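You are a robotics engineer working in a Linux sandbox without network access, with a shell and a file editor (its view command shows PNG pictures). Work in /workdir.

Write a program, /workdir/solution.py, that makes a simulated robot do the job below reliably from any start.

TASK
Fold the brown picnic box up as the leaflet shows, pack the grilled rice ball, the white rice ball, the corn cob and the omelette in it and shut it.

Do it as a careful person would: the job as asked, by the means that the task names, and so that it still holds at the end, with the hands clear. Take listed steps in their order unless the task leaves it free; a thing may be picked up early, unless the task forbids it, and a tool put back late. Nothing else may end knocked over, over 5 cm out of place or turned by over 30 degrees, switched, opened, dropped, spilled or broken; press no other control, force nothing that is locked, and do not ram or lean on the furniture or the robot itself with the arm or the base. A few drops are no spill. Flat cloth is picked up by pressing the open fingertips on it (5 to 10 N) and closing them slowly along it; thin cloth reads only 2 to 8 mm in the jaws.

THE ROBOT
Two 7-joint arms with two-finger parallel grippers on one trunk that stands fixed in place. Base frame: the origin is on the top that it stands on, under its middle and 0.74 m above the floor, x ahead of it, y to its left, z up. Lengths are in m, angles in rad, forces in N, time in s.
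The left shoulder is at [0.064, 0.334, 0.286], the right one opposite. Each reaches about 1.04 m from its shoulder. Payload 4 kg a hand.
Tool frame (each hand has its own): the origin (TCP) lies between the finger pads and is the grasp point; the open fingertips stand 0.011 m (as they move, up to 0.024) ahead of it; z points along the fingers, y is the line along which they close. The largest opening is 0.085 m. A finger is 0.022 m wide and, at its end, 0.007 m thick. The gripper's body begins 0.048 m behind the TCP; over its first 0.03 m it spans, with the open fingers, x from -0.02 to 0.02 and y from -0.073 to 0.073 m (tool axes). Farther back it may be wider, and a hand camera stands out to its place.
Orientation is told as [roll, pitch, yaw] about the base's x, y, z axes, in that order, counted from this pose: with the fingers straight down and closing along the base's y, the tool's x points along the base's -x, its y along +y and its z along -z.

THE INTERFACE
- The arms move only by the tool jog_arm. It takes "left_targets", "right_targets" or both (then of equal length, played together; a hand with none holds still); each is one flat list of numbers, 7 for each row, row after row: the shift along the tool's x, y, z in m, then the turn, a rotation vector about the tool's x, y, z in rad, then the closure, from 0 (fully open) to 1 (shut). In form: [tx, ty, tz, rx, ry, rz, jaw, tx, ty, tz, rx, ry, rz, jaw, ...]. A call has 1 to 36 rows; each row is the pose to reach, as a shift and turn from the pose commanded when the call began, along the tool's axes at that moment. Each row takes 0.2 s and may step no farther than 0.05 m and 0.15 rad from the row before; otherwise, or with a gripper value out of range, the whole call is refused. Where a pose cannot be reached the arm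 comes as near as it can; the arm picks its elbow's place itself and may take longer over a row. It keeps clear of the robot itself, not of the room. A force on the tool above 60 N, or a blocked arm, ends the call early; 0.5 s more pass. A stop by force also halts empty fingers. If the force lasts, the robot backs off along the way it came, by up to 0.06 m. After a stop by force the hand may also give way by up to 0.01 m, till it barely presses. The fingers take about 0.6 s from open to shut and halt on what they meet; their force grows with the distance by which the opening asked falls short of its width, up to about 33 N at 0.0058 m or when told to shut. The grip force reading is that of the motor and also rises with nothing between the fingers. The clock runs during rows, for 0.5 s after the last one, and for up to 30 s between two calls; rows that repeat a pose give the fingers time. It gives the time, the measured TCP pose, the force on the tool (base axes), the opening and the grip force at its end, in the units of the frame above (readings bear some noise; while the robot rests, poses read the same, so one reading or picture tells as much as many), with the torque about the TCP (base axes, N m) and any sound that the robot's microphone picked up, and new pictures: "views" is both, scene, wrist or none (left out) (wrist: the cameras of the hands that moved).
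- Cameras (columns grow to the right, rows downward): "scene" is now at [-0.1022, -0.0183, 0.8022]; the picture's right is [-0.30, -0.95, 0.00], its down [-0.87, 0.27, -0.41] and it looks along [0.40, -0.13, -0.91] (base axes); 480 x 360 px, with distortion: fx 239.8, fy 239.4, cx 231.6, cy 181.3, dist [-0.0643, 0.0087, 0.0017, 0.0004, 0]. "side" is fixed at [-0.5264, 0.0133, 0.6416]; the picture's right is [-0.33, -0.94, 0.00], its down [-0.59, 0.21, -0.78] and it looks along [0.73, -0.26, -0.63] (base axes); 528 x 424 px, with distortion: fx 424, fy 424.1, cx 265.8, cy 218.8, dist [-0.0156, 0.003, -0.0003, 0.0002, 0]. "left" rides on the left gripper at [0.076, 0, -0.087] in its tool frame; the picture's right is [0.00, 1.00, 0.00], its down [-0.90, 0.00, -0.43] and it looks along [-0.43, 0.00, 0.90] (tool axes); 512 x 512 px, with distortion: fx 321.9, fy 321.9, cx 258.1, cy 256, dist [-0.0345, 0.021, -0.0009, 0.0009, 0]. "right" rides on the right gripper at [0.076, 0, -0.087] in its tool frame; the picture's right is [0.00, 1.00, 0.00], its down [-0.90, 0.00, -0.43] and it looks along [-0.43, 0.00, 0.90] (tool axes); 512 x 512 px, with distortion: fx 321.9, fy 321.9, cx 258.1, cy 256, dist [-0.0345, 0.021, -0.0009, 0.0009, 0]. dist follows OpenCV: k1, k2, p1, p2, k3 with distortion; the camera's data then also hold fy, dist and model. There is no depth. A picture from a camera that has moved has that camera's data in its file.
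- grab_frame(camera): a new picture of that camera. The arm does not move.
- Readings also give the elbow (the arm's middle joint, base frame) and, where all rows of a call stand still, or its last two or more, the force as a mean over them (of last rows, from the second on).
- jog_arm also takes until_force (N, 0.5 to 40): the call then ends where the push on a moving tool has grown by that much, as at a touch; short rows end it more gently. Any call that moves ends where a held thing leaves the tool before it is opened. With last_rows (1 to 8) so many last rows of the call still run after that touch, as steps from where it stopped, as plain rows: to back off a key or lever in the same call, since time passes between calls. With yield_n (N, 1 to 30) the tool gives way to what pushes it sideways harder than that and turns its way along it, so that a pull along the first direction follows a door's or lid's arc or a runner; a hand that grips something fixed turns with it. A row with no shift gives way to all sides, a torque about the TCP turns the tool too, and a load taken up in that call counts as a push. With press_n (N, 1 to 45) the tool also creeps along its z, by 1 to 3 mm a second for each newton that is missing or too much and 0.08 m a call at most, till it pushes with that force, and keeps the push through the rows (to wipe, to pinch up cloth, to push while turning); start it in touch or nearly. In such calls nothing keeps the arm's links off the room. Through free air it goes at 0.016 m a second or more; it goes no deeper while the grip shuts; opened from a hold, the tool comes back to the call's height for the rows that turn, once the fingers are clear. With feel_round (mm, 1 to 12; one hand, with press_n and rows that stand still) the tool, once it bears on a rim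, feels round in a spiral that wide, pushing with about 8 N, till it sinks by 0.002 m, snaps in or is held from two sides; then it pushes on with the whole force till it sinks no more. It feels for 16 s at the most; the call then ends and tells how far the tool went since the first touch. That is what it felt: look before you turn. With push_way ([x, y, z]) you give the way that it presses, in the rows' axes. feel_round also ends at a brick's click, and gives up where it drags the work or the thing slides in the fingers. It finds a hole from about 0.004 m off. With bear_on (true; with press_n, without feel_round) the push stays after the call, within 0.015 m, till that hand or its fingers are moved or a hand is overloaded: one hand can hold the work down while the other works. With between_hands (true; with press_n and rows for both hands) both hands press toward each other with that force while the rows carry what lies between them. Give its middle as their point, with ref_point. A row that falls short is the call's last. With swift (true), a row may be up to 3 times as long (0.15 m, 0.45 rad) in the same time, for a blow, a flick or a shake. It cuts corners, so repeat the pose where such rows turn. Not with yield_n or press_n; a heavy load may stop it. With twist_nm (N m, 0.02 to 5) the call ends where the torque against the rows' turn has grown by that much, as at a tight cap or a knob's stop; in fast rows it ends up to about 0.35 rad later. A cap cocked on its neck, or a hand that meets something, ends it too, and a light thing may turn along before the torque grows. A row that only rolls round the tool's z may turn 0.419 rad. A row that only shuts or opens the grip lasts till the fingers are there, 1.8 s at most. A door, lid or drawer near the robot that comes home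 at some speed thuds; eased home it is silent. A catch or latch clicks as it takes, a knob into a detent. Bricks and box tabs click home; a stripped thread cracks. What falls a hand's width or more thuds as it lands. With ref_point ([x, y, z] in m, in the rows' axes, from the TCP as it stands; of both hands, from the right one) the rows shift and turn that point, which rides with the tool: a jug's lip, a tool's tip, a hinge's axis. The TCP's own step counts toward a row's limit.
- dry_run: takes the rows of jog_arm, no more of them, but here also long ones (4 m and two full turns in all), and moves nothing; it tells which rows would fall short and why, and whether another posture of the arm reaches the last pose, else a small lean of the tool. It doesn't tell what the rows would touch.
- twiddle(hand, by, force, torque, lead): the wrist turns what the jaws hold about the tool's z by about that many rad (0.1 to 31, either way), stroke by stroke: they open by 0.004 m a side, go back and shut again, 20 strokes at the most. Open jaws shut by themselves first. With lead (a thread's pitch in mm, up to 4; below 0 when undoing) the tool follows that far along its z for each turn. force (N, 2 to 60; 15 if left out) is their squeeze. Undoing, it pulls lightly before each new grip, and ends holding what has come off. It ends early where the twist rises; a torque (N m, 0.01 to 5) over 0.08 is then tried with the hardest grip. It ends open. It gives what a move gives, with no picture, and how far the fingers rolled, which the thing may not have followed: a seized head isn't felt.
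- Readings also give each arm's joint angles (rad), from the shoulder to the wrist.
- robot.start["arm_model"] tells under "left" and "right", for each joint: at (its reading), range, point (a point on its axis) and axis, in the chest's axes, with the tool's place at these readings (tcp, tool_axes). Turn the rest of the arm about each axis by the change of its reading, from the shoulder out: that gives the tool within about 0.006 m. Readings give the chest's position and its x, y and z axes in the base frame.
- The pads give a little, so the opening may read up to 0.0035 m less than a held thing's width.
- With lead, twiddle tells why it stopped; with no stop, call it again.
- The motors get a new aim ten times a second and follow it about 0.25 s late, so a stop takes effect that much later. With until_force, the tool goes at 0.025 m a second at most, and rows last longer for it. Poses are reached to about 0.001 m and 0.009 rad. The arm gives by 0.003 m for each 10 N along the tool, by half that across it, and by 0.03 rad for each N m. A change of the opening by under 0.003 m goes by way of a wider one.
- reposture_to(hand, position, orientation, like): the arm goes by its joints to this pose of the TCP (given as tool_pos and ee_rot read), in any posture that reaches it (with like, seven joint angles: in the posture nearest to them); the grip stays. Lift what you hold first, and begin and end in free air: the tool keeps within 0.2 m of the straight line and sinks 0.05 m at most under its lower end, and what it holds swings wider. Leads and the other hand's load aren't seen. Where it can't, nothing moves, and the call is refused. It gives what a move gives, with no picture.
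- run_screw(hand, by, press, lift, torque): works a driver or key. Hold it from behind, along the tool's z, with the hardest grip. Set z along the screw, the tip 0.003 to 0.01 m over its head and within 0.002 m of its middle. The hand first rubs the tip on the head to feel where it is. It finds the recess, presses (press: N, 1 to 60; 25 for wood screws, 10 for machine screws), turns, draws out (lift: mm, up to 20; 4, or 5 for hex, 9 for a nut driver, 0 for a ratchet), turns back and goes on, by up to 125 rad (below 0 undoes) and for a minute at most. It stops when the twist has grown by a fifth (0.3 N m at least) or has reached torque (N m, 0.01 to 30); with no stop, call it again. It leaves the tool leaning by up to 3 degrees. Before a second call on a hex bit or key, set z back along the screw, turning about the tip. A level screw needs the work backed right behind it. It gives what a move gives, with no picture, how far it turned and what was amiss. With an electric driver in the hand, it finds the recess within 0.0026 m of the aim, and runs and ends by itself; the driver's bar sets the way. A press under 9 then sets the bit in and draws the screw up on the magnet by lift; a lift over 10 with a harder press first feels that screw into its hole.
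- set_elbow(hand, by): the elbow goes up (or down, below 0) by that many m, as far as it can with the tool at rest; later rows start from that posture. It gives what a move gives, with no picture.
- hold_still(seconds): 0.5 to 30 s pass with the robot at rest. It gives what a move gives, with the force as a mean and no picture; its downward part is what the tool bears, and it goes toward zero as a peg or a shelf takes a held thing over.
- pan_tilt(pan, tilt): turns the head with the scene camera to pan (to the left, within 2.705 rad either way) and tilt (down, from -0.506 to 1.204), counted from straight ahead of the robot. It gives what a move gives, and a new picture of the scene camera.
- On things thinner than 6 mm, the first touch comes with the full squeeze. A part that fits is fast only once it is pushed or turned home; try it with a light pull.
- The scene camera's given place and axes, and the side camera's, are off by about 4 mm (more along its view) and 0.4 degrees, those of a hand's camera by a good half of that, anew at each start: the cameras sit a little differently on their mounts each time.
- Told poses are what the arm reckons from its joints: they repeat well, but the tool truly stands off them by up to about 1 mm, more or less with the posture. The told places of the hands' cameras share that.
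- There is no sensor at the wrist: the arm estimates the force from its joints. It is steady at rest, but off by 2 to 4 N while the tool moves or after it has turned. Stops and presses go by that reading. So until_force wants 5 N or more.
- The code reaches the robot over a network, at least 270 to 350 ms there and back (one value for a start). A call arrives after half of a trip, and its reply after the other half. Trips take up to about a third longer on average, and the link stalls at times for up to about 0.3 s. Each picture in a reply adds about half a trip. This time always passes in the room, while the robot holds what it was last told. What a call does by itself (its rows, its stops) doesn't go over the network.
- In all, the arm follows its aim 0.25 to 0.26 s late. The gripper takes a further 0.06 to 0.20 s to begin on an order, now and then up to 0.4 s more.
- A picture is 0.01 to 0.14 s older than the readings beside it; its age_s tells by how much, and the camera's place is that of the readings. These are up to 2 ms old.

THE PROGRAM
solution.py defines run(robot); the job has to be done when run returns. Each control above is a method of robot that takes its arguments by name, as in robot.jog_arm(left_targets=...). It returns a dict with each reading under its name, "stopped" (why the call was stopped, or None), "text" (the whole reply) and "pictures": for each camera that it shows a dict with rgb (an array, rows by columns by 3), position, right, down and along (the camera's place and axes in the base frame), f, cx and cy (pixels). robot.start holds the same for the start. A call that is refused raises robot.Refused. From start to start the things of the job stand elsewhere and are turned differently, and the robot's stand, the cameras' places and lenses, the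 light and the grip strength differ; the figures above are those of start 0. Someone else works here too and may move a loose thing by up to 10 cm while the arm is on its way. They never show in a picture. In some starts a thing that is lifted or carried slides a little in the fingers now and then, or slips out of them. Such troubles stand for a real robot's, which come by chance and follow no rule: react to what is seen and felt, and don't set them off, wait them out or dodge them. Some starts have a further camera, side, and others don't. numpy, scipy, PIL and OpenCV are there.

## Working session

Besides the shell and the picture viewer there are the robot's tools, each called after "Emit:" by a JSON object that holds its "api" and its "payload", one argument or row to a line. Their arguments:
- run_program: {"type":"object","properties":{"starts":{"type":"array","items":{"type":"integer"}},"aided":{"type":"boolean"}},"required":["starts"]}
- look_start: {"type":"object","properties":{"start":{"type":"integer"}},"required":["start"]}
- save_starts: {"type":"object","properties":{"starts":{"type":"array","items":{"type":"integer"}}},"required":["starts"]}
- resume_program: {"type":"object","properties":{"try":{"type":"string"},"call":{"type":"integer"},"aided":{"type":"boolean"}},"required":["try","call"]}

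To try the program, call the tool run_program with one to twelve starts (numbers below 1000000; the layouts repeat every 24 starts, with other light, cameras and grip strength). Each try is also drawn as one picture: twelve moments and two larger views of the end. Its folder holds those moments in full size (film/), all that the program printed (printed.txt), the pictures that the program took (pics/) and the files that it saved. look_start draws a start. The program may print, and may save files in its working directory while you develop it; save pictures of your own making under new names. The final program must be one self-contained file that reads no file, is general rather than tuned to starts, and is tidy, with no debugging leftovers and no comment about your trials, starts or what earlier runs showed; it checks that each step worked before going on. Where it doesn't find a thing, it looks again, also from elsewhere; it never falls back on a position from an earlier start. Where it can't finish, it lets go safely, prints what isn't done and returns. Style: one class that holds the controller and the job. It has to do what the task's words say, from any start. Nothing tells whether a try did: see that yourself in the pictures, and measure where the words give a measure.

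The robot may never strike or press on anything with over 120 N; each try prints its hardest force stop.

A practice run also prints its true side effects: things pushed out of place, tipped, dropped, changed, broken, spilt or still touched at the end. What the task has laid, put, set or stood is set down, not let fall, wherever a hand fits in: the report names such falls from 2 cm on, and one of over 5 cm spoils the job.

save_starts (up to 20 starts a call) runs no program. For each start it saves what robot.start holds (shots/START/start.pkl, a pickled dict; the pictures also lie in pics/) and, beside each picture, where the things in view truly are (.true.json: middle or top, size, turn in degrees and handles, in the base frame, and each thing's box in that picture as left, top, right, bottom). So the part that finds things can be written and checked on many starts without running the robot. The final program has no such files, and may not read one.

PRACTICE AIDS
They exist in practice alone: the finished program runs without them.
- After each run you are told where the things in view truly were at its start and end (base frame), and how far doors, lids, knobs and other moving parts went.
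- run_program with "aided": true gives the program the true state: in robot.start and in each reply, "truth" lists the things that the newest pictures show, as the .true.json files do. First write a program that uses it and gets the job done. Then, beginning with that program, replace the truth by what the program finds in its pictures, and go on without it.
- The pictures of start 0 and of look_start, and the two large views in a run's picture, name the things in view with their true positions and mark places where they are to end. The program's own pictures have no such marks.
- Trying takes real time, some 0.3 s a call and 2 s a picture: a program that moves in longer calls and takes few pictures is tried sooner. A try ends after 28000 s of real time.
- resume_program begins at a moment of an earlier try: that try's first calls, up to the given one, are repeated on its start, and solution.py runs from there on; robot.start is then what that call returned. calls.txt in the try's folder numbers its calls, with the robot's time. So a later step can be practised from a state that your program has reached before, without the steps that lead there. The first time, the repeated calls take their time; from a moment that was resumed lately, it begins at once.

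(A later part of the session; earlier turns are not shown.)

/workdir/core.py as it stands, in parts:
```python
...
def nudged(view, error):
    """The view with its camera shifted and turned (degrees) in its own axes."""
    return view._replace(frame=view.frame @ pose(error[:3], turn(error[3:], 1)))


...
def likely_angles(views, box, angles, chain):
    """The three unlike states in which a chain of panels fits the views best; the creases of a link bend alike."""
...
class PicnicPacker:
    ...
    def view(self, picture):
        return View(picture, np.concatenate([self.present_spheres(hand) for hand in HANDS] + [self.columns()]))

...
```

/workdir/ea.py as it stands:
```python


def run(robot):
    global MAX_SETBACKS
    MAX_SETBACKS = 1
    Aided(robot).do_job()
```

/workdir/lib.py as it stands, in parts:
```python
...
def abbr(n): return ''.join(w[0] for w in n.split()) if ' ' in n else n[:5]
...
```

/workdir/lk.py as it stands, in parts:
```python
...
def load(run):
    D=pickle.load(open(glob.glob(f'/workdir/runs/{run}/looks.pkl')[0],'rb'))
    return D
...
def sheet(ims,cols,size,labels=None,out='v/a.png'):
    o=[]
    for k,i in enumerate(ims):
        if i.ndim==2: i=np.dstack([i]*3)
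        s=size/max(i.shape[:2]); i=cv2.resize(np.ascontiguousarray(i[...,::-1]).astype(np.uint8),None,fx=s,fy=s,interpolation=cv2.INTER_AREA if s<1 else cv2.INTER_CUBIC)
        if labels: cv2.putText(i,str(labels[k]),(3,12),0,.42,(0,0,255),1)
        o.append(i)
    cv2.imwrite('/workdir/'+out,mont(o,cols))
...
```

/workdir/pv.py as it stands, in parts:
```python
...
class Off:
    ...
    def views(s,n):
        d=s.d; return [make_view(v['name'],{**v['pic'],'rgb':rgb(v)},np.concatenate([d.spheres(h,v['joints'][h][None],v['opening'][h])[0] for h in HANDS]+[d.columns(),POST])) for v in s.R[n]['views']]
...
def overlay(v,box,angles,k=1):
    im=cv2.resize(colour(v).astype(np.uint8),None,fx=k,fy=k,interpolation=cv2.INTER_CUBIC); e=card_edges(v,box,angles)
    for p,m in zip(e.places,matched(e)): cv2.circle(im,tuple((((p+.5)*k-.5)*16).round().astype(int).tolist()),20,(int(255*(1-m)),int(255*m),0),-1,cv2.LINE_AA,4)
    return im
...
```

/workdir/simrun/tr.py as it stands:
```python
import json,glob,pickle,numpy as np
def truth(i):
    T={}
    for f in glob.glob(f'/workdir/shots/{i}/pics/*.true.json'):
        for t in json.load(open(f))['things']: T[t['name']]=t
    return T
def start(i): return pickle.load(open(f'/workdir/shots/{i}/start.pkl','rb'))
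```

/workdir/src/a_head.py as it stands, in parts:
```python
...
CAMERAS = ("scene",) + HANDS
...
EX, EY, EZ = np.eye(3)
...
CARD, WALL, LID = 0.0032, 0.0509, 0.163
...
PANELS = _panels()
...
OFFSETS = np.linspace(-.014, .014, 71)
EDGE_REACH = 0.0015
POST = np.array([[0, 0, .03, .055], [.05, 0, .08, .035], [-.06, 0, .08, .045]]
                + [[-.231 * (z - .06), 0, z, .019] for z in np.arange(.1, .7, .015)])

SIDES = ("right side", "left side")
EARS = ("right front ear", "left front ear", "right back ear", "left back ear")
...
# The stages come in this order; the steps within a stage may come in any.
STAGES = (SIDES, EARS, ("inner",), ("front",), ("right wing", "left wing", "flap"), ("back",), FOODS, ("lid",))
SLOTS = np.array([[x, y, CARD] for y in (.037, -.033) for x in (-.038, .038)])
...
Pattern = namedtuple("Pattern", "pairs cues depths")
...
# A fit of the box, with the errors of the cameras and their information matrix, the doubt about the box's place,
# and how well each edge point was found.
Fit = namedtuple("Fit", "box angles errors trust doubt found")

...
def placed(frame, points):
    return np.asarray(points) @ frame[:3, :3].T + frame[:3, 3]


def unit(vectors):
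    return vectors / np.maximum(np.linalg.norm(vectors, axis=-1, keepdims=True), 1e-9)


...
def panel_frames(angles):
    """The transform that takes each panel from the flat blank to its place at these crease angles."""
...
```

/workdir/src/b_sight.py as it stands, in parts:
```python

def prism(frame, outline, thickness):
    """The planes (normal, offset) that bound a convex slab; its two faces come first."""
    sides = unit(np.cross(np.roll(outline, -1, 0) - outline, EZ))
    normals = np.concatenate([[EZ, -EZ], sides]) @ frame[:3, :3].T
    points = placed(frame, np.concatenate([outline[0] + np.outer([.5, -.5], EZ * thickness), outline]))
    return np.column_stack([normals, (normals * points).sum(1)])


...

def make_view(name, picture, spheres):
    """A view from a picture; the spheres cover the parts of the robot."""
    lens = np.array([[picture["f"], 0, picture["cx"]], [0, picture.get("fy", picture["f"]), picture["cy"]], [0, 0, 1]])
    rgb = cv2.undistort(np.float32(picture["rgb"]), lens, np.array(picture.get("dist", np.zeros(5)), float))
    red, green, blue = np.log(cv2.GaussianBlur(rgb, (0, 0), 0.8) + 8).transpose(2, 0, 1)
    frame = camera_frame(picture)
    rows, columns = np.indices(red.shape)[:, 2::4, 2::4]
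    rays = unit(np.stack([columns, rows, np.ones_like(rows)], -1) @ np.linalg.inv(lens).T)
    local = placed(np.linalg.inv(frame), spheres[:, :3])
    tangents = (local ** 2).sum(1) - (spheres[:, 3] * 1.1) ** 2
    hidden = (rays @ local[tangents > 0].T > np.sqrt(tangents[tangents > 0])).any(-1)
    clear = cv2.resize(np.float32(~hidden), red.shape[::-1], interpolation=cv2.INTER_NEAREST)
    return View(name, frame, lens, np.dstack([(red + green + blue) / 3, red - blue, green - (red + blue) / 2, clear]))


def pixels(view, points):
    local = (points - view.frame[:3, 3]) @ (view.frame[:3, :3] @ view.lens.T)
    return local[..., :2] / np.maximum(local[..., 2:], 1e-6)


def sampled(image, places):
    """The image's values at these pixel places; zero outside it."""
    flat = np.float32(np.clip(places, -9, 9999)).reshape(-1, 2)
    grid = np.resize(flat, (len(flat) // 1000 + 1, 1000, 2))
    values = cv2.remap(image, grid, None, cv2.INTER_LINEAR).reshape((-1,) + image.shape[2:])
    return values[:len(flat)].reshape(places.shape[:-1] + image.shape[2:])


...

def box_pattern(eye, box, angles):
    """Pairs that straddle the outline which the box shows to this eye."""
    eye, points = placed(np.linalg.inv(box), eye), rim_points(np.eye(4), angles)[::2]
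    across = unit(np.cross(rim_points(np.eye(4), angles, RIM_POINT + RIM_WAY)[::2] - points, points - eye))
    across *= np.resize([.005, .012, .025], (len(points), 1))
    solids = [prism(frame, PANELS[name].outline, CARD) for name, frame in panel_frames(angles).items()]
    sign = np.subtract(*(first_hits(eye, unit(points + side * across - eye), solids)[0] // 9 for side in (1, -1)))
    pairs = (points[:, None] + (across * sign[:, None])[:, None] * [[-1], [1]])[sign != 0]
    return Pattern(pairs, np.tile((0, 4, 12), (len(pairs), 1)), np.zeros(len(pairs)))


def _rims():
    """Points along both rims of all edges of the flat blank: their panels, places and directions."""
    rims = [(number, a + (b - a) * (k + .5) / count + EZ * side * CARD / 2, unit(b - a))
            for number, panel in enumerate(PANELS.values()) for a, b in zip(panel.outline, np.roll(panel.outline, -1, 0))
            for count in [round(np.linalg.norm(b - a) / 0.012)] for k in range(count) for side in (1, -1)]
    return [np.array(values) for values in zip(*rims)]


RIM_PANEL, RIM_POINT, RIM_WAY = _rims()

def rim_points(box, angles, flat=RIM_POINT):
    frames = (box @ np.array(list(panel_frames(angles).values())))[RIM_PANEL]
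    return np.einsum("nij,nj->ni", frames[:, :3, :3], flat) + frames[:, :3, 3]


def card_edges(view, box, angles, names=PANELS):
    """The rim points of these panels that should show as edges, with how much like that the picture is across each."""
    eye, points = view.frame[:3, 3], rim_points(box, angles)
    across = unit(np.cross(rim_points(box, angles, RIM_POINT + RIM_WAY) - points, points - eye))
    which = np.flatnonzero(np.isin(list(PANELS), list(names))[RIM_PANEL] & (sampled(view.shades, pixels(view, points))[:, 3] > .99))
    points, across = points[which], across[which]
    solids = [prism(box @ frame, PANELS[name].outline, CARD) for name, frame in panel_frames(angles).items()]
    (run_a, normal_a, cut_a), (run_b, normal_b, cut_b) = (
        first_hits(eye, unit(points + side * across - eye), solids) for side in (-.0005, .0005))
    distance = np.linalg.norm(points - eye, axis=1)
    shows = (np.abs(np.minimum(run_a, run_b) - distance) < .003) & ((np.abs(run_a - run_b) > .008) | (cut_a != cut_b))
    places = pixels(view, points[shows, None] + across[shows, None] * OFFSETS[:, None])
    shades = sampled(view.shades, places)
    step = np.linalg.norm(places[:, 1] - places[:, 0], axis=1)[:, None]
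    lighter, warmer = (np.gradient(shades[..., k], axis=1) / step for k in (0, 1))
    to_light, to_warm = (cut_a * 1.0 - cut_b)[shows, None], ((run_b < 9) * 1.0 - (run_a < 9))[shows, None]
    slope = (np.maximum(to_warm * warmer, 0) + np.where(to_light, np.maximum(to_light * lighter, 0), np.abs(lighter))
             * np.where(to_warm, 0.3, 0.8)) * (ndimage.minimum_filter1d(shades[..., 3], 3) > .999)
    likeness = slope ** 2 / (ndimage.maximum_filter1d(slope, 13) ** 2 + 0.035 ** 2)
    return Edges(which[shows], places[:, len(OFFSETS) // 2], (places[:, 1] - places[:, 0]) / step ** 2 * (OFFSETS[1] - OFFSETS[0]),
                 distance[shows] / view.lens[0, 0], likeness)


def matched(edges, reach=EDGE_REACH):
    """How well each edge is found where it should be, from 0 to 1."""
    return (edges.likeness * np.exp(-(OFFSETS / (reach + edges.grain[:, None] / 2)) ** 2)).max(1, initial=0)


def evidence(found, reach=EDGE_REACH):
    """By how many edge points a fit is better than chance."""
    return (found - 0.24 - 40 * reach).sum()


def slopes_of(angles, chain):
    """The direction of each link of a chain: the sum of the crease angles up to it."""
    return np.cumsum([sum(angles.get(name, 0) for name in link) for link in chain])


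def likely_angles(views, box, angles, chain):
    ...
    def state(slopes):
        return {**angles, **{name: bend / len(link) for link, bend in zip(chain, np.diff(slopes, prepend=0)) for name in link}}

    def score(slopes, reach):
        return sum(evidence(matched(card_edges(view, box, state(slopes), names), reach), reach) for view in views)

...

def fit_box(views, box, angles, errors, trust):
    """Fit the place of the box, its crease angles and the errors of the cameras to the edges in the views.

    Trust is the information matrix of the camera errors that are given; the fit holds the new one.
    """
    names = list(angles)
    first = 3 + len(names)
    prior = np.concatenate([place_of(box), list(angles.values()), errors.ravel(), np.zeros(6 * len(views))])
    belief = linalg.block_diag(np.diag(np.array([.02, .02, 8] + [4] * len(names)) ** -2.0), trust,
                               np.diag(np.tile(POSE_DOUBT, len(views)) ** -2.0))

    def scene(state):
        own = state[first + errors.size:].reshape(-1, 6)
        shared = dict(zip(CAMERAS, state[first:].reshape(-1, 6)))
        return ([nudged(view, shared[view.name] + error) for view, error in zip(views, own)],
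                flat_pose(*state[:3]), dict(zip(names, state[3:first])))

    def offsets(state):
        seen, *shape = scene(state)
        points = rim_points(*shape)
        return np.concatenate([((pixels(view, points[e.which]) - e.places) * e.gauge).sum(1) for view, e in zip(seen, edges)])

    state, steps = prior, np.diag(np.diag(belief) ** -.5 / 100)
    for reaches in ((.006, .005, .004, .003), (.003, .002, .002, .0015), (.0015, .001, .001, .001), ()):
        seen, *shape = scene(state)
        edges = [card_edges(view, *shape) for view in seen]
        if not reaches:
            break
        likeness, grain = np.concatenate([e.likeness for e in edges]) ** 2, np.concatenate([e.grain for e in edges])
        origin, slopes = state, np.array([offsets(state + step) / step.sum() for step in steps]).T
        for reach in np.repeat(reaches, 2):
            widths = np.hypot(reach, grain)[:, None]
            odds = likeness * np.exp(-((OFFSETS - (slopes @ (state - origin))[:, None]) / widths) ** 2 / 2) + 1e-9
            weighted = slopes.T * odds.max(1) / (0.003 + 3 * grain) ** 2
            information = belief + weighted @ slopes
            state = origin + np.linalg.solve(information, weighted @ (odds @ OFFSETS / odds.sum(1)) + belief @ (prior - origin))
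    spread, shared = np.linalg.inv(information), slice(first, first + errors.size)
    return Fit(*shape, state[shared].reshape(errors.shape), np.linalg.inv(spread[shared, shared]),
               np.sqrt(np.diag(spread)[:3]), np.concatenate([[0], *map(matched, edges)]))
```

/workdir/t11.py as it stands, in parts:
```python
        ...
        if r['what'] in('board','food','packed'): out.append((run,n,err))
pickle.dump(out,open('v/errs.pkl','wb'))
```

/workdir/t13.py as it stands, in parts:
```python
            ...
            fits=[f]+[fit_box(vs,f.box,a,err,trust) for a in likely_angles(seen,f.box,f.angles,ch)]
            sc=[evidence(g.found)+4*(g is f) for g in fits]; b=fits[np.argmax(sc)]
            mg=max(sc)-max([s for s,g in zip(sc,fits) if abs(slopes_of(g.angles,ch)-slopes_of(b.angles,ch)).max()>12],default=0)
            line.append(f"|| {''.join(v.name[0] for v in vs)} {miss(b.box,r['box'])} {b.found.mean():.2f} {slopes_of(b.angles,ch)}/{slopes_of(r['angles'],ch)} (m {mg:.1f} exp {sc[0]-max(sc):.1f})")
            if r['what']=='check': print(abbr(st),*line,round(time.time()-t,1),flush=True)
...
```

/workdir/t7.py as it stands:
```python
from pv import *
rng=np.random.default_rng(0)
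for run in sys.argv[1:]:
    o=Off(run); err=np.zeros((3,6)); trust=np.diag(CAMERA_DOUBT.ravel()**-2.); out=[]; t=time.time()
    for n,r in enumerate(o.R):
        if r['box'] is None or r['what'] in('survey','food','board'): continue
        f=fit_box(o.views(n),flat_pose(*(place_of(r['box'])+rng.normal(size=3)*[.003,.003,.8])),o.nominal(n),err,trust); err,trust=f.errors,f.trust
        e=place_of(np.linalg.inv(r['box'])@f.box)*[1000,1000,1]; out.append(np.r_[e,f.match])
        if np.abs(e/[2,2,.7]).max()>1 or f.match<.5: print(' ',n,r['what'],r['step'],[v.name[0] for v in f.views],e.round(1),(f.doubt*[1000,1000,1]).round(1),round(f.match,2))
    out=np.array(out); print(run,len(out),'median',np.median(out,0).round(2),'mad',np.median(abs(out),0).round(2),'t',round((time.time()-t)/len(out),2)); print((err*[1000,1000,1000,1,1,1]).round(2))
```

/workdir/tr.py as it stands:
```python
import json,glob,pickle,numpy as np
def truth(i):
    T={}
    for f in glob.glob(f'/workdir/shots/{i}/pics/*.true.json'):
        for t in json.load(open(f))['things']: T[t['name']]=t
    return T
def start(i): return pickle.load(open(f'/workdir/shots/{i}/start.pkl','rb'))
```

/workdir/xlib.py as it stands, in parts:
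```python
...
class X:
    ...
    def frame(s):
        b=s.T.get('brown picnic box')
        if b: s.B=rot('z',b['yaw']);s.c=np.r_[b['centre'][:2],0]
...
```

View /workdir/v/a.png

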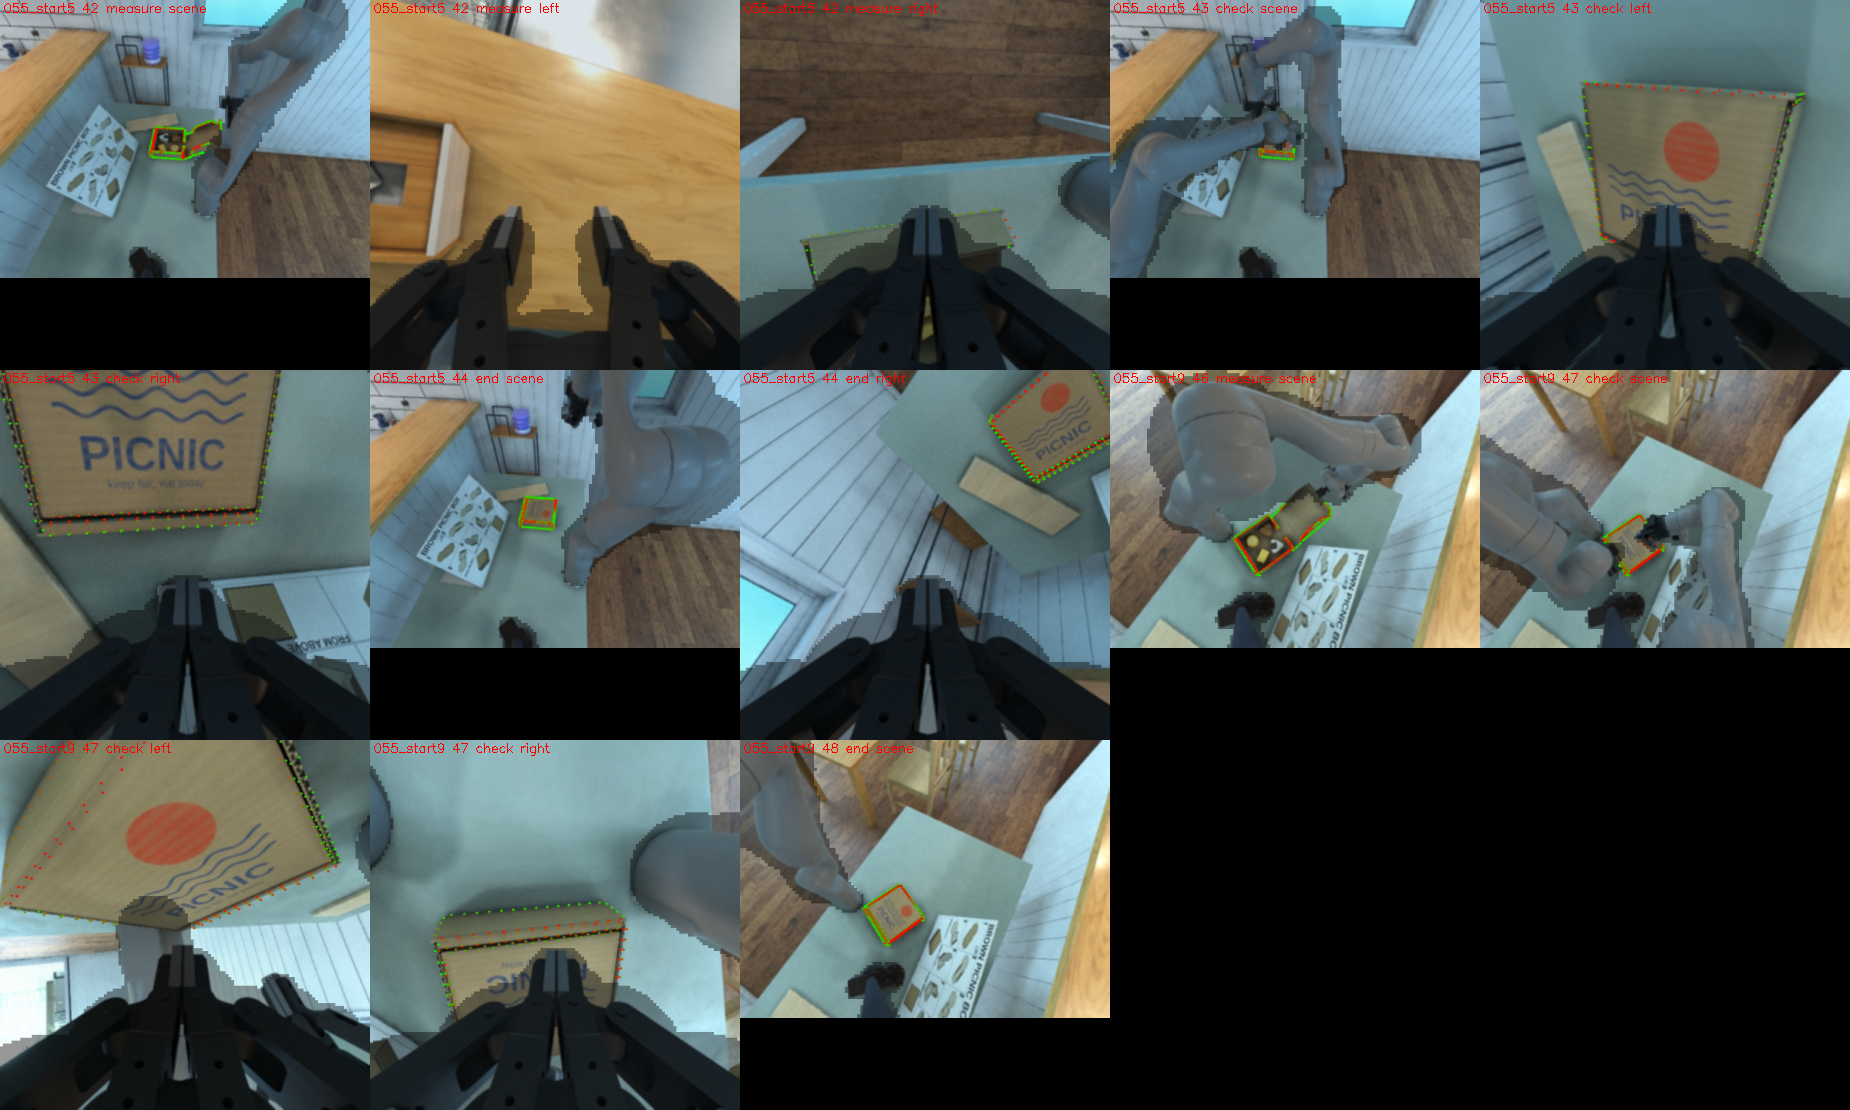

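```bash
cd /workdir && export OMP_NUM_THREADS=1 OPENBLAS_NUM_THREADS=1 && python3 - <<'E'
p='src/b_sight.py'; s=open(p).read()
a=s.index('def prism('); b=s.index('def make_view(')
s=s[:a]+'''def _slab(name):
    """The eight planes (normal, offset) that bound a flat panel, and which of them are cut edges."""
    outline = np.resize(PANELS[name].outline, (7, 3))
    normals = np.concatenate([[EZ, -EZ], unit(np.cross(np.diff(outline, axis=0), EZ))])
    points = np.concatenate([outline[0] + np.outer([.5, -.5], EZ * CARD), outline[:-1]])
    cut = np.arange(8) > 1
    for other, panel in PANELS.items():
        if name in (other, panel.parent) and "tab" not in other:
            cut &= (np.abs(normals @ panel.out) < .999) | (np.abs((points - panel.hinge) @ panel.out) > 1e-4)
    return np.column_stack([normals, -(normals * points).sum(1)]), cut


SLAB_PLANES, SLAB_CUTS = map(np.array, zip(*map(_slab, PANELS)))


def first_hits(eye, targets, frames):
    """How far each ray from the eye to a target runs till it meets a panel, and whether it meets a cut edge."""
    planes = np.float32(SLAB_PLANES @ np.linalg.inv(frames))
    slopes = np.float32(unit(targets - eye)) @ planes.reshape(-1, 4)[:, :3].T + 1e-9
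    slopes = slopes.reshape(len(targets), *SLAB_CUTS.shape)
    runs = -(planes @ np.float32([*eye, 1])) / slopes
    entries = np.where(slopes < 0, runs, -FAR)
    run = entries.max(2)
    run[(run > np.where(slopes > 0, runs, FAR).min(2)) | (run < 0)] = FAR
    slab = run.argmin(1)
    return run.min(1), SLAB_CUTS[slab, entries[np.arange(len(run)), slab].argmax(1)] & (run.min(1) < FAR)


'''+s[b:]
a=s.index('def box_pattern('); b=s.index('def _rims(')
s=s[:a]+s[b:]
a=s.index('def rim_points('); b=s.index('    distance = np.linalg.norm(points - eye')
s=s[:a]+'''def box_frames(box, angles):
    return box @ np.array(list(panel_frames(angles).values()))


def rim_points(frames, eye=EZ):
    """The rim points with the panels in these frames, and the direction across the edge at each as the eye sees it."""
    points = np.einsum("nij,nj->ni", frames[RIM_PANEL, :3, :3], RIM_POINT) + frames[RIM_PANEL, :3, 3]
    return points, unit(np.cross(np.einsum("nij,nj->ni", frames[RIM_PANEL, :3, :3], RIM_WAY), points - eye))


def box_pattern(eye, angles):
    """Pairs that straddle the outline which the box shows to an eye at this place of the box frame."""
    frames = box_frames(np.eye(4), angles)
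    points, across = (values[::2] for values in rim_points(frames, eye))
    across = across * np.resize([.005, .012, .025], (len(points), 1))
    sign = np.subtract(*(first_hits(eye, points + side * across, frames)[0] // FAR for side in (1, -1)))
    pairs = (points[:, None] + (across * sign[:, None])[:, None] * [[-1], [1]])[sign != 0]
    return Pattern(pairs, np.tile((0, 4, 12), (len(pairs), 1)), np.zeros(len(pairs)))


def card_edges(view, frames, names=PANELS):
    """The rim points of these panels that should show as edges, with how much like that the picture is across each."""
    eye = view.frame[:3, 3]
    points, across = rim_points(frames, eye)
    which = np.flatnonzero(np.isin(list(PANELS), list(names))[RIM_PANEL] & (sampled(view.shades, pixels(view, points))[:, 3] > .99))
    points, across = points[which], across[which]
    (run_a, cut_a), (run_b, cut_b) = (first_hits(eye, points + side * across, frames) for side in (-.0005, .0005))
'''+s[b:]
s=s.replace("((run_b < 9) * 1.0 - (run_a < 9))","((run_b < FAR) * 1.0 - (run_a < FAR))")
s=s.replace('''        return sum(evidence(matched(card_edges(view, box, state(slopes), names), reach), reach) for view in views)''','''        frames = box_frames(box, state(slopes))
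        return sum(evidence(matched(card_edges(view, frames, names), reach), reach) for view in views)''')
s=s.replace("points = rim_points(*shape)","points = rim_points(box_frames(*shape))[0]").replace("card_edges(view, *shape)","card_edges(view, box_frames(*shape))")
s=s.replace("def fit_box(views, box, angles, errors, trust):","def fit_box(views, box, angles, errors, trust, slack=LOOSE):").replace("np.array([.02, .02, 8] + [4] * len(names))","np.array([*slack] + [4] * len(names))")
open(p,'w').write(s)
p='src/a_head.py'; s=open(p).read()
s=s.replace("EDGE_REACH = 0.0015\n","EDGE_REACH = 0.0015\nFAR = 9\n# How far (x, y, yaw) the box may be from where it is expected: if it may have slid, and if it should not have.\nLOOSE, FIRM = np.array([.02, .02, 8]), np.array([.0015, .0015, .5])\n")
open(p,'w').write(s)
p='pv.py'; s=open(p).read()
s=s.replace("card_edges(v,box,angles)","card_edges(v,box_frames(box,angles))"); open(p,'w').write(s)
E
./mk ea.py; sed -i 's/f\.match/f.found.mean()/g; s/for v in f.views/for v in o.views(n)/' t7.py; python3 t7.py 055_start2 055_start9 055_start5 | grep -v '^ *\['; python3 t13.py chain 055_start2 055_start9 055_start5 051_start13 051_start18
```

```text
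  24 check left front ear ['s', 'l', 'r'] [ 2.1 -0.5 -0.6] [1.9 2.1 1. ] 0.56
  37 measure left wing ['s', 'l', 'r'] [2.4 1.8 0.6] [2.  1.3 0.5] 0.65
  41 measure None ['s', 'r'] [ 0.7  7.3 -0.4] [2.5 2.5 0.7] 0.57
  53 measure lid ['s'] [-1.5  1.9 -0.3] [3.2 3.3 1. ] 0.45
055_start2 48 median [0.7  0.61 0.09 0.61] mad [0.79 0.71 0.17 0.61] t 0.23
  4 measure None ['s', 'l'] [-1.1  3.6 -0. ] [2.2 2.6 0.5] 0.74
  34 packed grilled rice ball ['s', 'l', 'r'] [1.  2.1 0.2] [2.2 2.4 0.8] 0.53
  36 again corn cob ['s', 'r'] [ 2.7 -0.4  0.4] [3.  3.3 1. ] 0.5
  41 packed white rice ball ['s', 'l', 'r'] [1.2 2.2 0.3] [2.  2.4 0.8] 0.57
  42 measure None ['s', 'l', 'r'] [0.9 2.8 0.3] [2.2 1.9 0.8] 0.52
  43 measure None ['s', 'l', 'r'] [0.4 2.9 0.3] [2.1 1.9 0.7] 0.52
  45 packed omelette ['s', 'l', 'r'] [-0.7  2.4  0. ] [3.  3.1 1. ] 0.53
  46 measure lid ['s'] [1.6 2.5 0.6] [3.  3.2 1. ] 0.46
055_start9 41 median [0.95 0.5  0.12 0.64] mad [1.04 1.04 0.14 0.64] t 0.25
055_start5 38 median [-0.21 -0.12 -0.05  0.62] mad [0.42 0.44 0.09 0.62] t 0.26
inner || slr [-1.  0. -0.] 0.61 [-4. -0.]/[ 0. -2.] (m 14.4 exp -20.3) || slr [-1.  1.  0.] 0.66 [ 51. 145.]/[ 50. 141.] (m 5.7 exp 0.0) 2.3
front || slr [-0.  1.  0.] 0.64 [ 53. 146.]/[ 50. 141.] (m 9.7 exp -25.4) || slr [-0.  1.  0.] 0.66 [ 91. 271.]/[ 89. 269.] (m 9.9 exp 0.0) 2.0
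back || sr [2. 1. 0.] 0.56 [-1.  3.]/[0. 1.] (m 5.3 exp -5.3) || slr [1. 1. 0.] 0.66 [34. 34.]/[35. 34.] (m 90.1 exp 0.0) 4.4
lid || s [0. 8. 0.] 0.54 [105. 168.]/[34. 33.] (m 6.8 exp -6.8) || slr [ 0.  1. -0.] 0.70 [ 90. 180.]/[ 88. 179.] (m 36.6 exp 0.0) 3.9
inner || slr [1. 0. 0.] 0.62 [-3. -4.]/[-0.  1.] (m 22.5 exp -23.1) || slr [ 2. -0.  0.] 0.69 [ 50. 159.]/[ 50. 141.] (m 0.2 exp -0.2) 2.6
front || slr [ 2. -0.  0.] 0.62 [ 51. 151.]/[ 50. 141.] (m 1.8 exp -27.9) || slr [2. 0. 0.] 0.67 [ 89. 269.]/[ 89. 269.] (m 8.5 exp 0.0) 2.5
back || sl [ 0.  0. -0.] 0.57 [-0. -2.]/[0. 0.] (m 0.8 exp -5.5) || slr [ 0.  2. -0.] 0.61 [34. 34.]/[35. 34.] (m 105.0 exp 0.0) 4.5
lid || s [ 5. -0.  0.] 0.53 [ 94. 152.]/[34. 34.] (m 3.4 exp -5.2) || slr [1. 2. 0.] 0.75 [ 88. 180.]/[ 88. 180.] (m 44.6 exp -10.4) 4.4
inner || slr [1. 0. 0.] 0.62 [-3. -2.]/[0. 0.] (m 14.3 exp -14.3) || slr [ 0.  0. -0.] 0.56 [ 49. 141.]/[ 50. 141.] (m 4.7 exp 0.0) 2.2
front || slr [-0. -0. -0.] 0.67 [ 51. 150.]/[ 51. 143.] (m 6.2 exp -29.6) || slr [ 0. -0. -0.] 0.69 [ 89. 269.]/[ 90. 269.] (m 4.4 exp 0.0) 2.0
back || sl [ 0.  0. -0.] 0.61 [ 90. 128.]/[0. 0.] (m 9.6 exp -9.6) || slr [-0.  1. -0.] 0.61 [33. 33.]/[35. 35.] (m 17.9 exp 0.0) 4.3
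lid || slr [-2. -2.  1.] 0.64 [ 91. 126.]/[34. 34.] (m 11.4 exp -11.4) || slr [ 0.  0. -0.] 0.73 [ 88. 181.]/[ 88. 181.] (m 13.9 exp -5.0) 3.5
inner || slr [-1.  1. -0.] 0.74 [-3.  0.]/[-0.  0.] (m 19.7 exp -20.4) || slr [-1.  1. -0.] 0.74 [ 47. 135.]/[ 48. 127.] (m 18.9 exp 0.0) 2.1
front || slr [-0.  0. -0.] 0.68 [ 48. 130.]/[ 48. 127.] (m 16.9 exp -23.7) || slr [ 0. -1.  0.] 0.30 [ 90. 270.]/[ 70. 192.] (m 3.6 exp 0.0) 2.0
inner || slr [-1. -1.  0.] 0.67 [0. 0.]/[-0.  0.] (m 30.4 exp -33.3) || slr [-1.  0.  0.] 0.63 [ 50. 127.]/[ 47. 125.] (m 20.5 exp -7.8) 2.6
front || slr [-0.  0.  0.] 0.61 [ 49. 185.]/[ 47. 125.] (m 2.1 exp -24.0) || slr [-5. -6. -0.] 0.41 [ 34. 155.]/[ 56. 177.] (m 2.4 exp -13.8) 2.3
```

```bash
cd /workdir && export OMP_NUM_THREADS=1 OPENBLAS_NUM_THREADS=1 && python3 - <<'E'
p='src/b_sight.py'; s=open(p).read()
a=s.index('def evidence('); b=s.index('def slopes_of(')
s=s[:a]+'''def evidence(edges, reach=EDGE_REACH):
    """The log odds that the edges are there, against their being matched by chance."""
    chance = np.clip(edges.likeness.mean(1) * (1 + (reach + edges.grain / 2) / (edges.grain + .0002) / 2), .15, .7)
    return np.log(0.35 + 0.65 * matched(edges, reach) / chance).sum()


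'''+s[b:]
s=s.replace("evidence(matched(card_edges(view, frames, names), reach), reach)","evidence(card_edges(view, frames, names), reach)")
s=s.replace("np.concatenate([[0], *map(matched, edges)]))","np.concatenate([[0], *map(matched, edges)]).mean(), sum(map(evidence, edges)))")
open(p,'w').write(s)
p='src/a_head.py'; s=open(p).read()
s=s.replace('''# and how well each edge point was found.
Fit = namedtuple("Fit", "box angles errors trust doubt found")''','''# the share of its edges that was found, and the evidence for it.
Fit = namedtuple("Fit", "box angles errors trust doubt match score")''')
open(p,'w').write(s)
E
./mk ea.py; sed -i 's/f\.found\.mean()/f.match/g' t7.py; sed -i 's/evidence(g.found)+4/g.score+6/; s/b.found.mean()/b.match/' t13.py;  python3 t13.py chain 055_start2 055_start9 055_start5 051_start13 051_start18
```

```text
inner || slr [-1.  0. -0.] 0.61 [-4. -0.]/[ 0. -2.] (m 35.7 exp -43.7) || slr [-1.  0.  0.] 0.68 [ 52. 148.]/[ 50. 141.] (m 10.0 exp -0.7) 2.4
front || slr [-0.  1.  0.] 0.64 [ 53. 147.]/[ 50. 141.] (m 9.6 exp -60.6) || slr [-0.  1.  0.] 0.66 [ 91. 271.]/[ 89. 269.] (m 27.1 exp 0.0) 1.9
back || sr [2. 1. 0.] 0.59 [ 24. 129.]/[0. 1.] (m 4.1 exp -4.1) || slr [1. 1. 0.] 0.66 [34. 34.]/[35. 34.] (m 113.7 exp 0.0) 4.6
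lid || s [ 1. 11.  0.] 0.44 [15. 39.]/[34. 33.] (m 9.4 exp -9.4) || slr [ 0.  1. -0.] 0.70 [ 90. 180.]/[ 88. 179.] (m 42.1 exp 0.0) 4.7
inner || slr [1. 1. 0.] 0.62 [-5. -3.]/[-0.  1.] (m 40.5 exp -40.5) || slr [ 2. -0.  0.] 0.66 [ 50. 143.]/[ 50. 141.] (m 38.4 exp 0.0) 2.4
front || slr [ 2. -0.  0.] 0.62 [ 51. 151.]/[ 50. 141.] (m 7.5 exp -75.0) || slr [2. 0. 0.] 0.67 [ 89. 269.]/[ 89. 269.] (m 15.0 exp 0.0) 2.1
back || sl [-0.  1. -0.] 0.57 [ 98. 194.]/[0. 0.] (m 7.0 exp -7.0) || slr [ 0.  1. -0.] 0.62 [32. 34.]/[35. 34.] (m 211.3 exp -1.5) 4.4
lid || s [4. 0. 0.] 0.52 [ 94. 157.]/[34. 34.] (m 6.0 exp -6.0) || slr [1. 2. 0.] 0.75 [ 90. 180.]/[ 88. 180.] (m 5.9 exp -9.3) 3.6
inner || slr [1. 0. 0.] 0.62 [-3. -2.]/[0. 0.] (m 39.8 exp -39.8) || slr [ 0.  0. -0.] 0.56 [ 49. 141.]/[ 50. 141.] (m 12.6 exp 0.0) 2.2
front || slr [-0. -0. -0.] 0.66 [ 51. 146.]/[ 51. 143.] (m 7.7 exp -58.2) || slr [ 0. -0. -0.] 0.69 [ 89. 269.]/[ 90. 269.] (m 8.8 exp 0.0) 2.0
back || sl [-0.  0. -0.] 0.67 [ 91. 190.]/[0. 0.] (m 29.0 exp -33.8) || slr [-0.  1. -0.] 0.61 [33. 33.]/[35. 35.] (m 171.8 exp 0.0) 4.9
lid || slr [-2. -2.  1.] 0.64 [ 91. 126.]/[34. 34.] (m 8.4 exp -8.4) || slr [-0.  1. -0.] 0.71 [ 90. 180.]/[ 88. 181.] (m 17.6 exp 0.0) 4.1
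inner || slr [-1.  1. -0.] 0.74 [-3.  0.]/[-0.  0.] (m 47.1 exp -47.1) || slr [-1.  1. -0.] 0.74 [ 47. 135.]/[ 48. 127.] (m 45.4 exp 0.0) 2.8
front || slr [-0.  0. -0.] 0.66 [ 48. 133.]/[ 48. 127.] (m 14.0 exp -47.9) || slr [ 0. -1.  0.] 0.30 [ 90. 270.]/[ 70. 192.] (m 12.2 exp 0.0) 2.8
inner || slr [-1. -1.  0.] 0.67 [0. 0.]/[-0.  0.] (m 74.3 exp -89.8) || slr [-1.  0.  0.] 0.63 [ 50. 127.]/[ 47. 125.] (m 61.1 exp -22.4) 3.4
front || slr [-0.  0.  0.] 0.61 [ 48. 188.]/[ 47. 125.] (m 23.2 exp -41.8) || slr [-5. -7. -0.] 0.41 [ 35. 153.]/[ 56. 177.] (m 4.3 exp -31.5) 2.4
```

```bash
cd /workdir && export OMP_NUM_THREADS=1 OPENBLAS_NUM_THREADS=1 && cat > t8.py <<'E'
from pv import *
np.set_printoptions(precision=1)
E={}
for run,n,err in pickle.load(open('v/errs.pkl','rb')): E[run]=err
ims=[];lab=[]; ch=(('back',),('lid',))
for run in['055_start5','055_start9','055_start2']:
    o=Off(run)
    for n,r in enumerate(o.R):
        if r['step']=='lid' and r['what']=='measure':
            vs=[nudged(v,E[run][CAMERAS.index(v.name)]) for v in o.views(n)]
            for a in [r['angles']]+likely_angles(vs,r['box'],{**r['angles'],'flap':88},ch):
                fr=box_frames(r['box'],a)
                print(slopes_of(a,ch),[(abbr(k),sum(len(card_edges(v,fr,[k]).which) for v in vs),round(float(sum(evidence(card_edges(v,fr,[k])) for v in vs)))) for k in('back','lid','left wing','right wing','flap')],round(sum(evidence(card_edges(v,fr)) for v in vs)))
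            c=pixels(vs[0],placed(r['box'],[0,.1,.03]))*4; x,y=c.astype(int); ims.append(overlay(vs[0],r['box'],r['angles'],4)[y-300:y+300,x-300:x+300])
sheet(ims,3,600)
E
python3 t8.py
```

```text
[34.4 33.8] [('back', 12, 0), ('lid', 12, 11), ('lw', 33, -11), ('rw', 25, 1), ('flap', 29, 17)] 18
[ 90.1 125.9] [('back', 22, 4), ('lid', 29, 3), ('lw', 0, 0), ('rw', 20, 3), ('flap', 23, 0)] 25
[ 90.1 193.2] [('back', 22, 4), ('lid', 0, 0), ('lw', 0, 0), ('rw', 0, 0), ('flap', 11, 3)] 11
[111.2 178.9] [('back', 16, 0), ('lid', 3, 2), ('lw', 0, 0), ('rw', 0, 0), ('flap', 17, 4)] 6
[34.3 33.5] [('back', 8, 3), ('lid', 1, 1), ('lw', 10, -2), ('rw', 43, 5), ('flap', 14, 1)] -13
[31.4 27.6] [('back', 8, 3), ('lid', 1, 0), ('lw', 10, 0), ('rw', 43, 3), ('flap', 14, 2)] -12
[102.7 178.6] [('back', 0, 0), ('lid', 0, 0), ('lw', 0, 0), ('rw', 13, 6), ('flap', 13, 2)] -14
[27.7 30.7] [('back', 8, 3), ('lid', 1, 0), ('lw', 11, 0), ('rw', 43, 5), ('flap', 14, -2)] -14
[34.1 33.2] [('back', 6, 2), ('lid', 2, 1), ('lw', 30, -3), ('rw', 43, 6), ('flap', 29, 2)] -8
[101.3 107.2] [('back', 0, 0), ('lid', 13, 6), ('lw', 2, -2), ('rw', 21, 9), ('flap', 19, 1)] 4
[18.8 32.6] [('back', 6, 2), ('lid', 2, 0), ('lw', 31, 7), ('rw', 43, 5), ('flap', 30, 0)] -4
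[11.3 29.3] [('back', 6, 1), ('lid', 2, 1), ('lw', 32, 3), ('rw', 43, 6), ('flap', 30, 1)] -4
```

View /workdir/v/a.png

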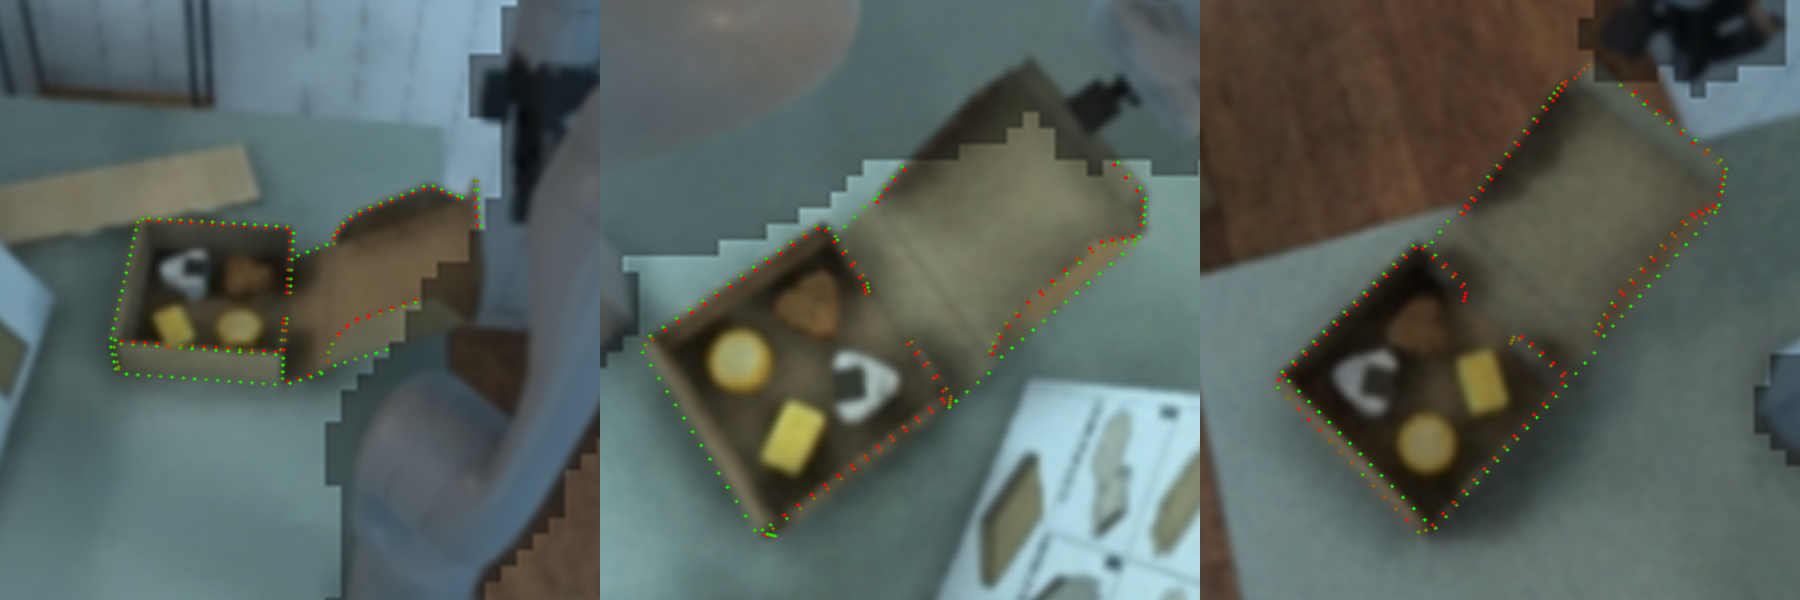

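```bash
cd /workdir && export OMP_NUM_THREADS=1 OPENBLAS_NUM_THREADS=1 && python3 - <<'E'
p='src/b_sight.py'; s=open(p).read()
s=s.replace('''    shows = (np.abs(np.minimum(run_a, run_b) - distance) < .003) & ((np.abs(run_a - run_b) > .008) | (cut_a != cut_b))
''','''    grain = distance / view.lens[0, 0]
    to_light, to_warm = (cut_a * 1.0 - cut_b) * (grain < CARD / 2), (run_b < FAR) * 1.0 - (run_a < FAR)
    shows = (np.abs(np.minimum(run_a, run_b) - distance) < .003) & ((np.abs(run_a - run_b) > .008) | (to_light != 0))
''').replace("to_light, to_warm = (cut_a * 1.0 - cut_b)[shows, None], ((run_b < FAR) * 1.0 - (run_a < FAR))[shows, None]","to_light, to_warm = to_light[shows, None], to_warm[shows, None]").replace("distance[shows] / view.lens[0, 0], likeness","grain[shows], likeness")
open(p,'w').write(s)
E
./mk ea.py; python3 t8.py; python3 t7.py 055_start2 055_start9 055_start5 | grep -v '^ *\[';  python3 t13.py chain 055_start2 055_start9 055_start5 | grep "^lid\|^back"
```

```text
[34.4 33.8] [('back', 8, 2), ('lid', 12, 11), ('lw', 18, 4), ('rw', 17, 5), ('flap', 23, 19)] 61
[35.2 33.8] [('back', 8, 2), ('lid', 12, 12), ('lw', 18, 5), ('rw', 17, 5), ('flap', 23, -1)] 44
[17.4 39.4] [('back', 8, 1), ('lid', 12, 13), ('lw', 16, 3), ('rw', 15, 4), ('flap', 21, -2)] 39
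[ 90.1 125.9] [('back', 18, 4), ('lid', 29, 3), ('lw', 0, 0), ('rw', 16, 2), ('flap', 19, -1)] 20
[34.3 33.5] [('back', 8, 3), ('lid', 1, 1), ('lw', 5, 2), ('rw', 27, 14), ('flap', 7, 5)] 38
[28.6 30.7] [('back', 8, 3), ('lid', 1, 0), ('lw', 6, 3), ('rw', 27, 15), ('flap', 6, -1)] 35
[24.9 38.2] [('back', 8, 3), ('lid', 1, 1), ('lw', 5, 3), ('rw', 27, 14), ('flap', 15, 1)] 35
[16.4 41.3] [('back', 8, 3), ('lid', 1, 1), ('lw', 6, 3), ('rw', 27, 13), ('flap', 16, -2)] 31
[34.1 33.2] [('back', 6, 2), ('lid', 2, 1), ('lw', 29, 11), ('rw', 27, 6), ('flap', 16, 6)] 39
[32.4 31.4] [('back', 6, 2), ('lid', 2, 0), ('lw', 30, 12), ('rw', 27, 5), ('flap', 29, 5)] 38
[31.4 31.2] [('back', 6, 2), ('lid', 2, 0), ('lw', 30, 11), ('rw', 27, 5), ('flap', 33, 6)] 37
[24.9 41.5] [('back', 6, 2), ('lid', 2, 1), ('lw', 29, 10), ('rw', 28, 8), ('flap', 31, 0)] 34
  24 check left front ear ['s', 'l', 'r'] [ 2.1 -0.5 -0.6] [1.9 2.1 1. ] 0.62
  41 measure None ['s', 'r'] [-0.1  8.2 -0.2] [2.6 2.6 0.8] 0.74
055_start2 48 median [0.65 0.45 0.11 0.72] mad [0.75 0.66 0.21 0.72] t 0.19
  4 measure None ['s', 'l'] [-1.1  3.6 -0. ] [2.2 2.6 0.5] 0.79
  36 again corn cob ['s', 'r'] [ 2.6 -0.1  0.2] [3.1 3.5 1.1] 0.81
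  41 packed white rice ball ['s', 'l', 'r'] [1.  2.1 0.2] [2.1 2.5 0.8] 0.74
  42 measure None ['s', 'l', 'r'] [ 0.4  2.5 -0. ] [2.2 1.8 0.8] 0.74
  43 measure None ['s', 'l', 'r'] [0.5 2.6 0.3] [2.2 2.  0.8] 0.73
  45 packed omelette ['s', 'l', 'r'] [-0.5  2.1 -0.1] [3.  3.2 1. ] 0.8
055_start9 41 median [0.95 0.64 0.07 0.74] mad [1.05 1.1  0.12 0.74] t 0.23
055_start5 38 median [-0.12 -0.02 -0.05  0.75] mad [0.42 0.42 0.09 0.75] t 0.23
back || sr [2. 1. 0.] 0.62 [ -7. 109.]/[0. 1.] (m 2.4 exp -2.4) || slr [0. 1. 0.] 0.76 [34. 34.]/[35. 34.] (m 103.4 exp 0.0) 4.0
lid || s [-1. 11. -0.] 0.63 [31. 37.]/[34. 33.] (m 5.2 exp -20.6) || slr [ 0.  1. -0.] 0.64 [102. 179.]/[ 88. 179.] (m 50.0 exp -3.1) 3.8
back || sl [ 0.  0. -0.] 0.75 [10.  8.]/[0. 0.] (m 5.4 exp -5.4) || slr [ 0.  1. -0.] 0.70 [32. 34.]/[35. 34.] (m 227.9 exp -1.4) 4.9
lid || s [-0.  0.  0.] 0.76 [23. 32.]/[34. 34.] (m 22.5 exp -22.5) || slr [ 1.  2. -0.] 0.82 [ 90. 180.]/[ 88. 180.] (m 5.3 exp 0.0) 4.5
back || sl [-0.  0. -0.] 0.80 [ 91. 190.]/[0. 0.] (m 3.4 exp -3.4) || slr [-0.  0. -0.] 0.72 [35. 33.]/[35. 35.] (m 212.7 exp -0.4) 5.9
lid || slr [-2. -1.  0.] 0.72 [24. 37.]/[34. 34.] (m 28.6 exp -28.8) || slr [-0.  0. -0.] 0.79 [ 88. 180.]/[ 88. 181.] (m 13.2 exp -18.7) 4.4
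```

```bash
cd /workdir && sed -n 188,203p runs/051_start13/calls.txt | cut -c1-220; tail -n +8 /tmp/simall.txt
```

```text
188 416.6 s jog_arm
189 418.3 s jog_arm
190 421.9 s jog_arm
191 423.3 s jog_arm
192 424.7 s jog_arm
193 426.6 s jog_arm
194 428.1 s jog_arm
195 430.5 s jog_arm
196 433.5 s jog_arm
197 434.9 s jog_arm
198 436.6 s jog_arm
199 438.2 s jog_arm
200 439.8 s jog_arm
201 441.4 s jog_arm
202 443.0 s jog_arm
203 444.7 s jog_arm
6 ls:l0.7 > rs:r0.8 lbe:r0.2 lfe:r0.3 > rfe:r0.3 rbe:l0.2 inne:l0.6 fron:l0.6 > rw:l0.4 flap:r0.7 > lw:l2.5 back:l0.3 wrb:l0.9 omel:l0.9 cc:l1.2 grb:l1.4 lid:l0.9 | calls 265 t 72
7 > rs:r0.6 > ls:l1.6 lbe:l0.3 rbe:l0.6 lfe:l1.0 > rfe:l0.6 > inne:l1.3 fron:l0.5 > rw:l1.1 > flap:l1.8 > lw:l1.9 > back:l0.6 > cc:l0.5 wrb:l0.7 omel:l0.8 > grb:l0.9 > lid:l1.1 | calls 375 t 279
8 > ls:r1.4 > rs:l1.5 rbe:l0.2 rfe:l0.2 lfe:r0.9 lbe:l1.2 inne:r0.7 fron:r0.5 lw:l0.6 > flap:l0.8 > rw:r1.4 > back:l0.8 cc:l0.3 grb:l0.3 wrb:r0.7 omel:r0.5 lid:r1.1 | calls 252 t 186
9 > ls:r0.8 > > rs:l1.1 rfe:l0.1 lbe:r0.1 rbe:r0.3 > lfe:l0.3 inne:l0.4 fron:l0.3 > flap:r0.6 lw:r0.5 rw:l1.4 back:r0.5 cc:l0.5 wrb:l1.0 grb:l1.0 > omel:r1.3 > lid:r0.9 | calls 332 t 111
10 rs:r0.7 > ls:l1.8 lbe:l0.2 lfe:l1.2 > rfe:r0.5 rbe:l0.3 > inne:r0.7 fron:r0.3 flap:l0.7 lw:l1.5 > > > rw:l1.1 > back:l0.4 wrb:l1.0 omel:r0.8 grb:l1.3 > cc:l0.7 > lid:l0.9 | calls 313 t 121
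11 > rs:l0.7 > ls:l2.5 lbe:l0.4 > rbe:l0.5 rfe:l0.4 lfe:l1.0 > inne:l1.2 fron:l0.5 > rw:l1.1 > flap:l1.4 > lw:l2.4 > back:l0.5 wrb:l1.3 cc:l1.5 omel:l1.1 > grb:l1.0 > lid:l1.2 | calls 366 t 158
```

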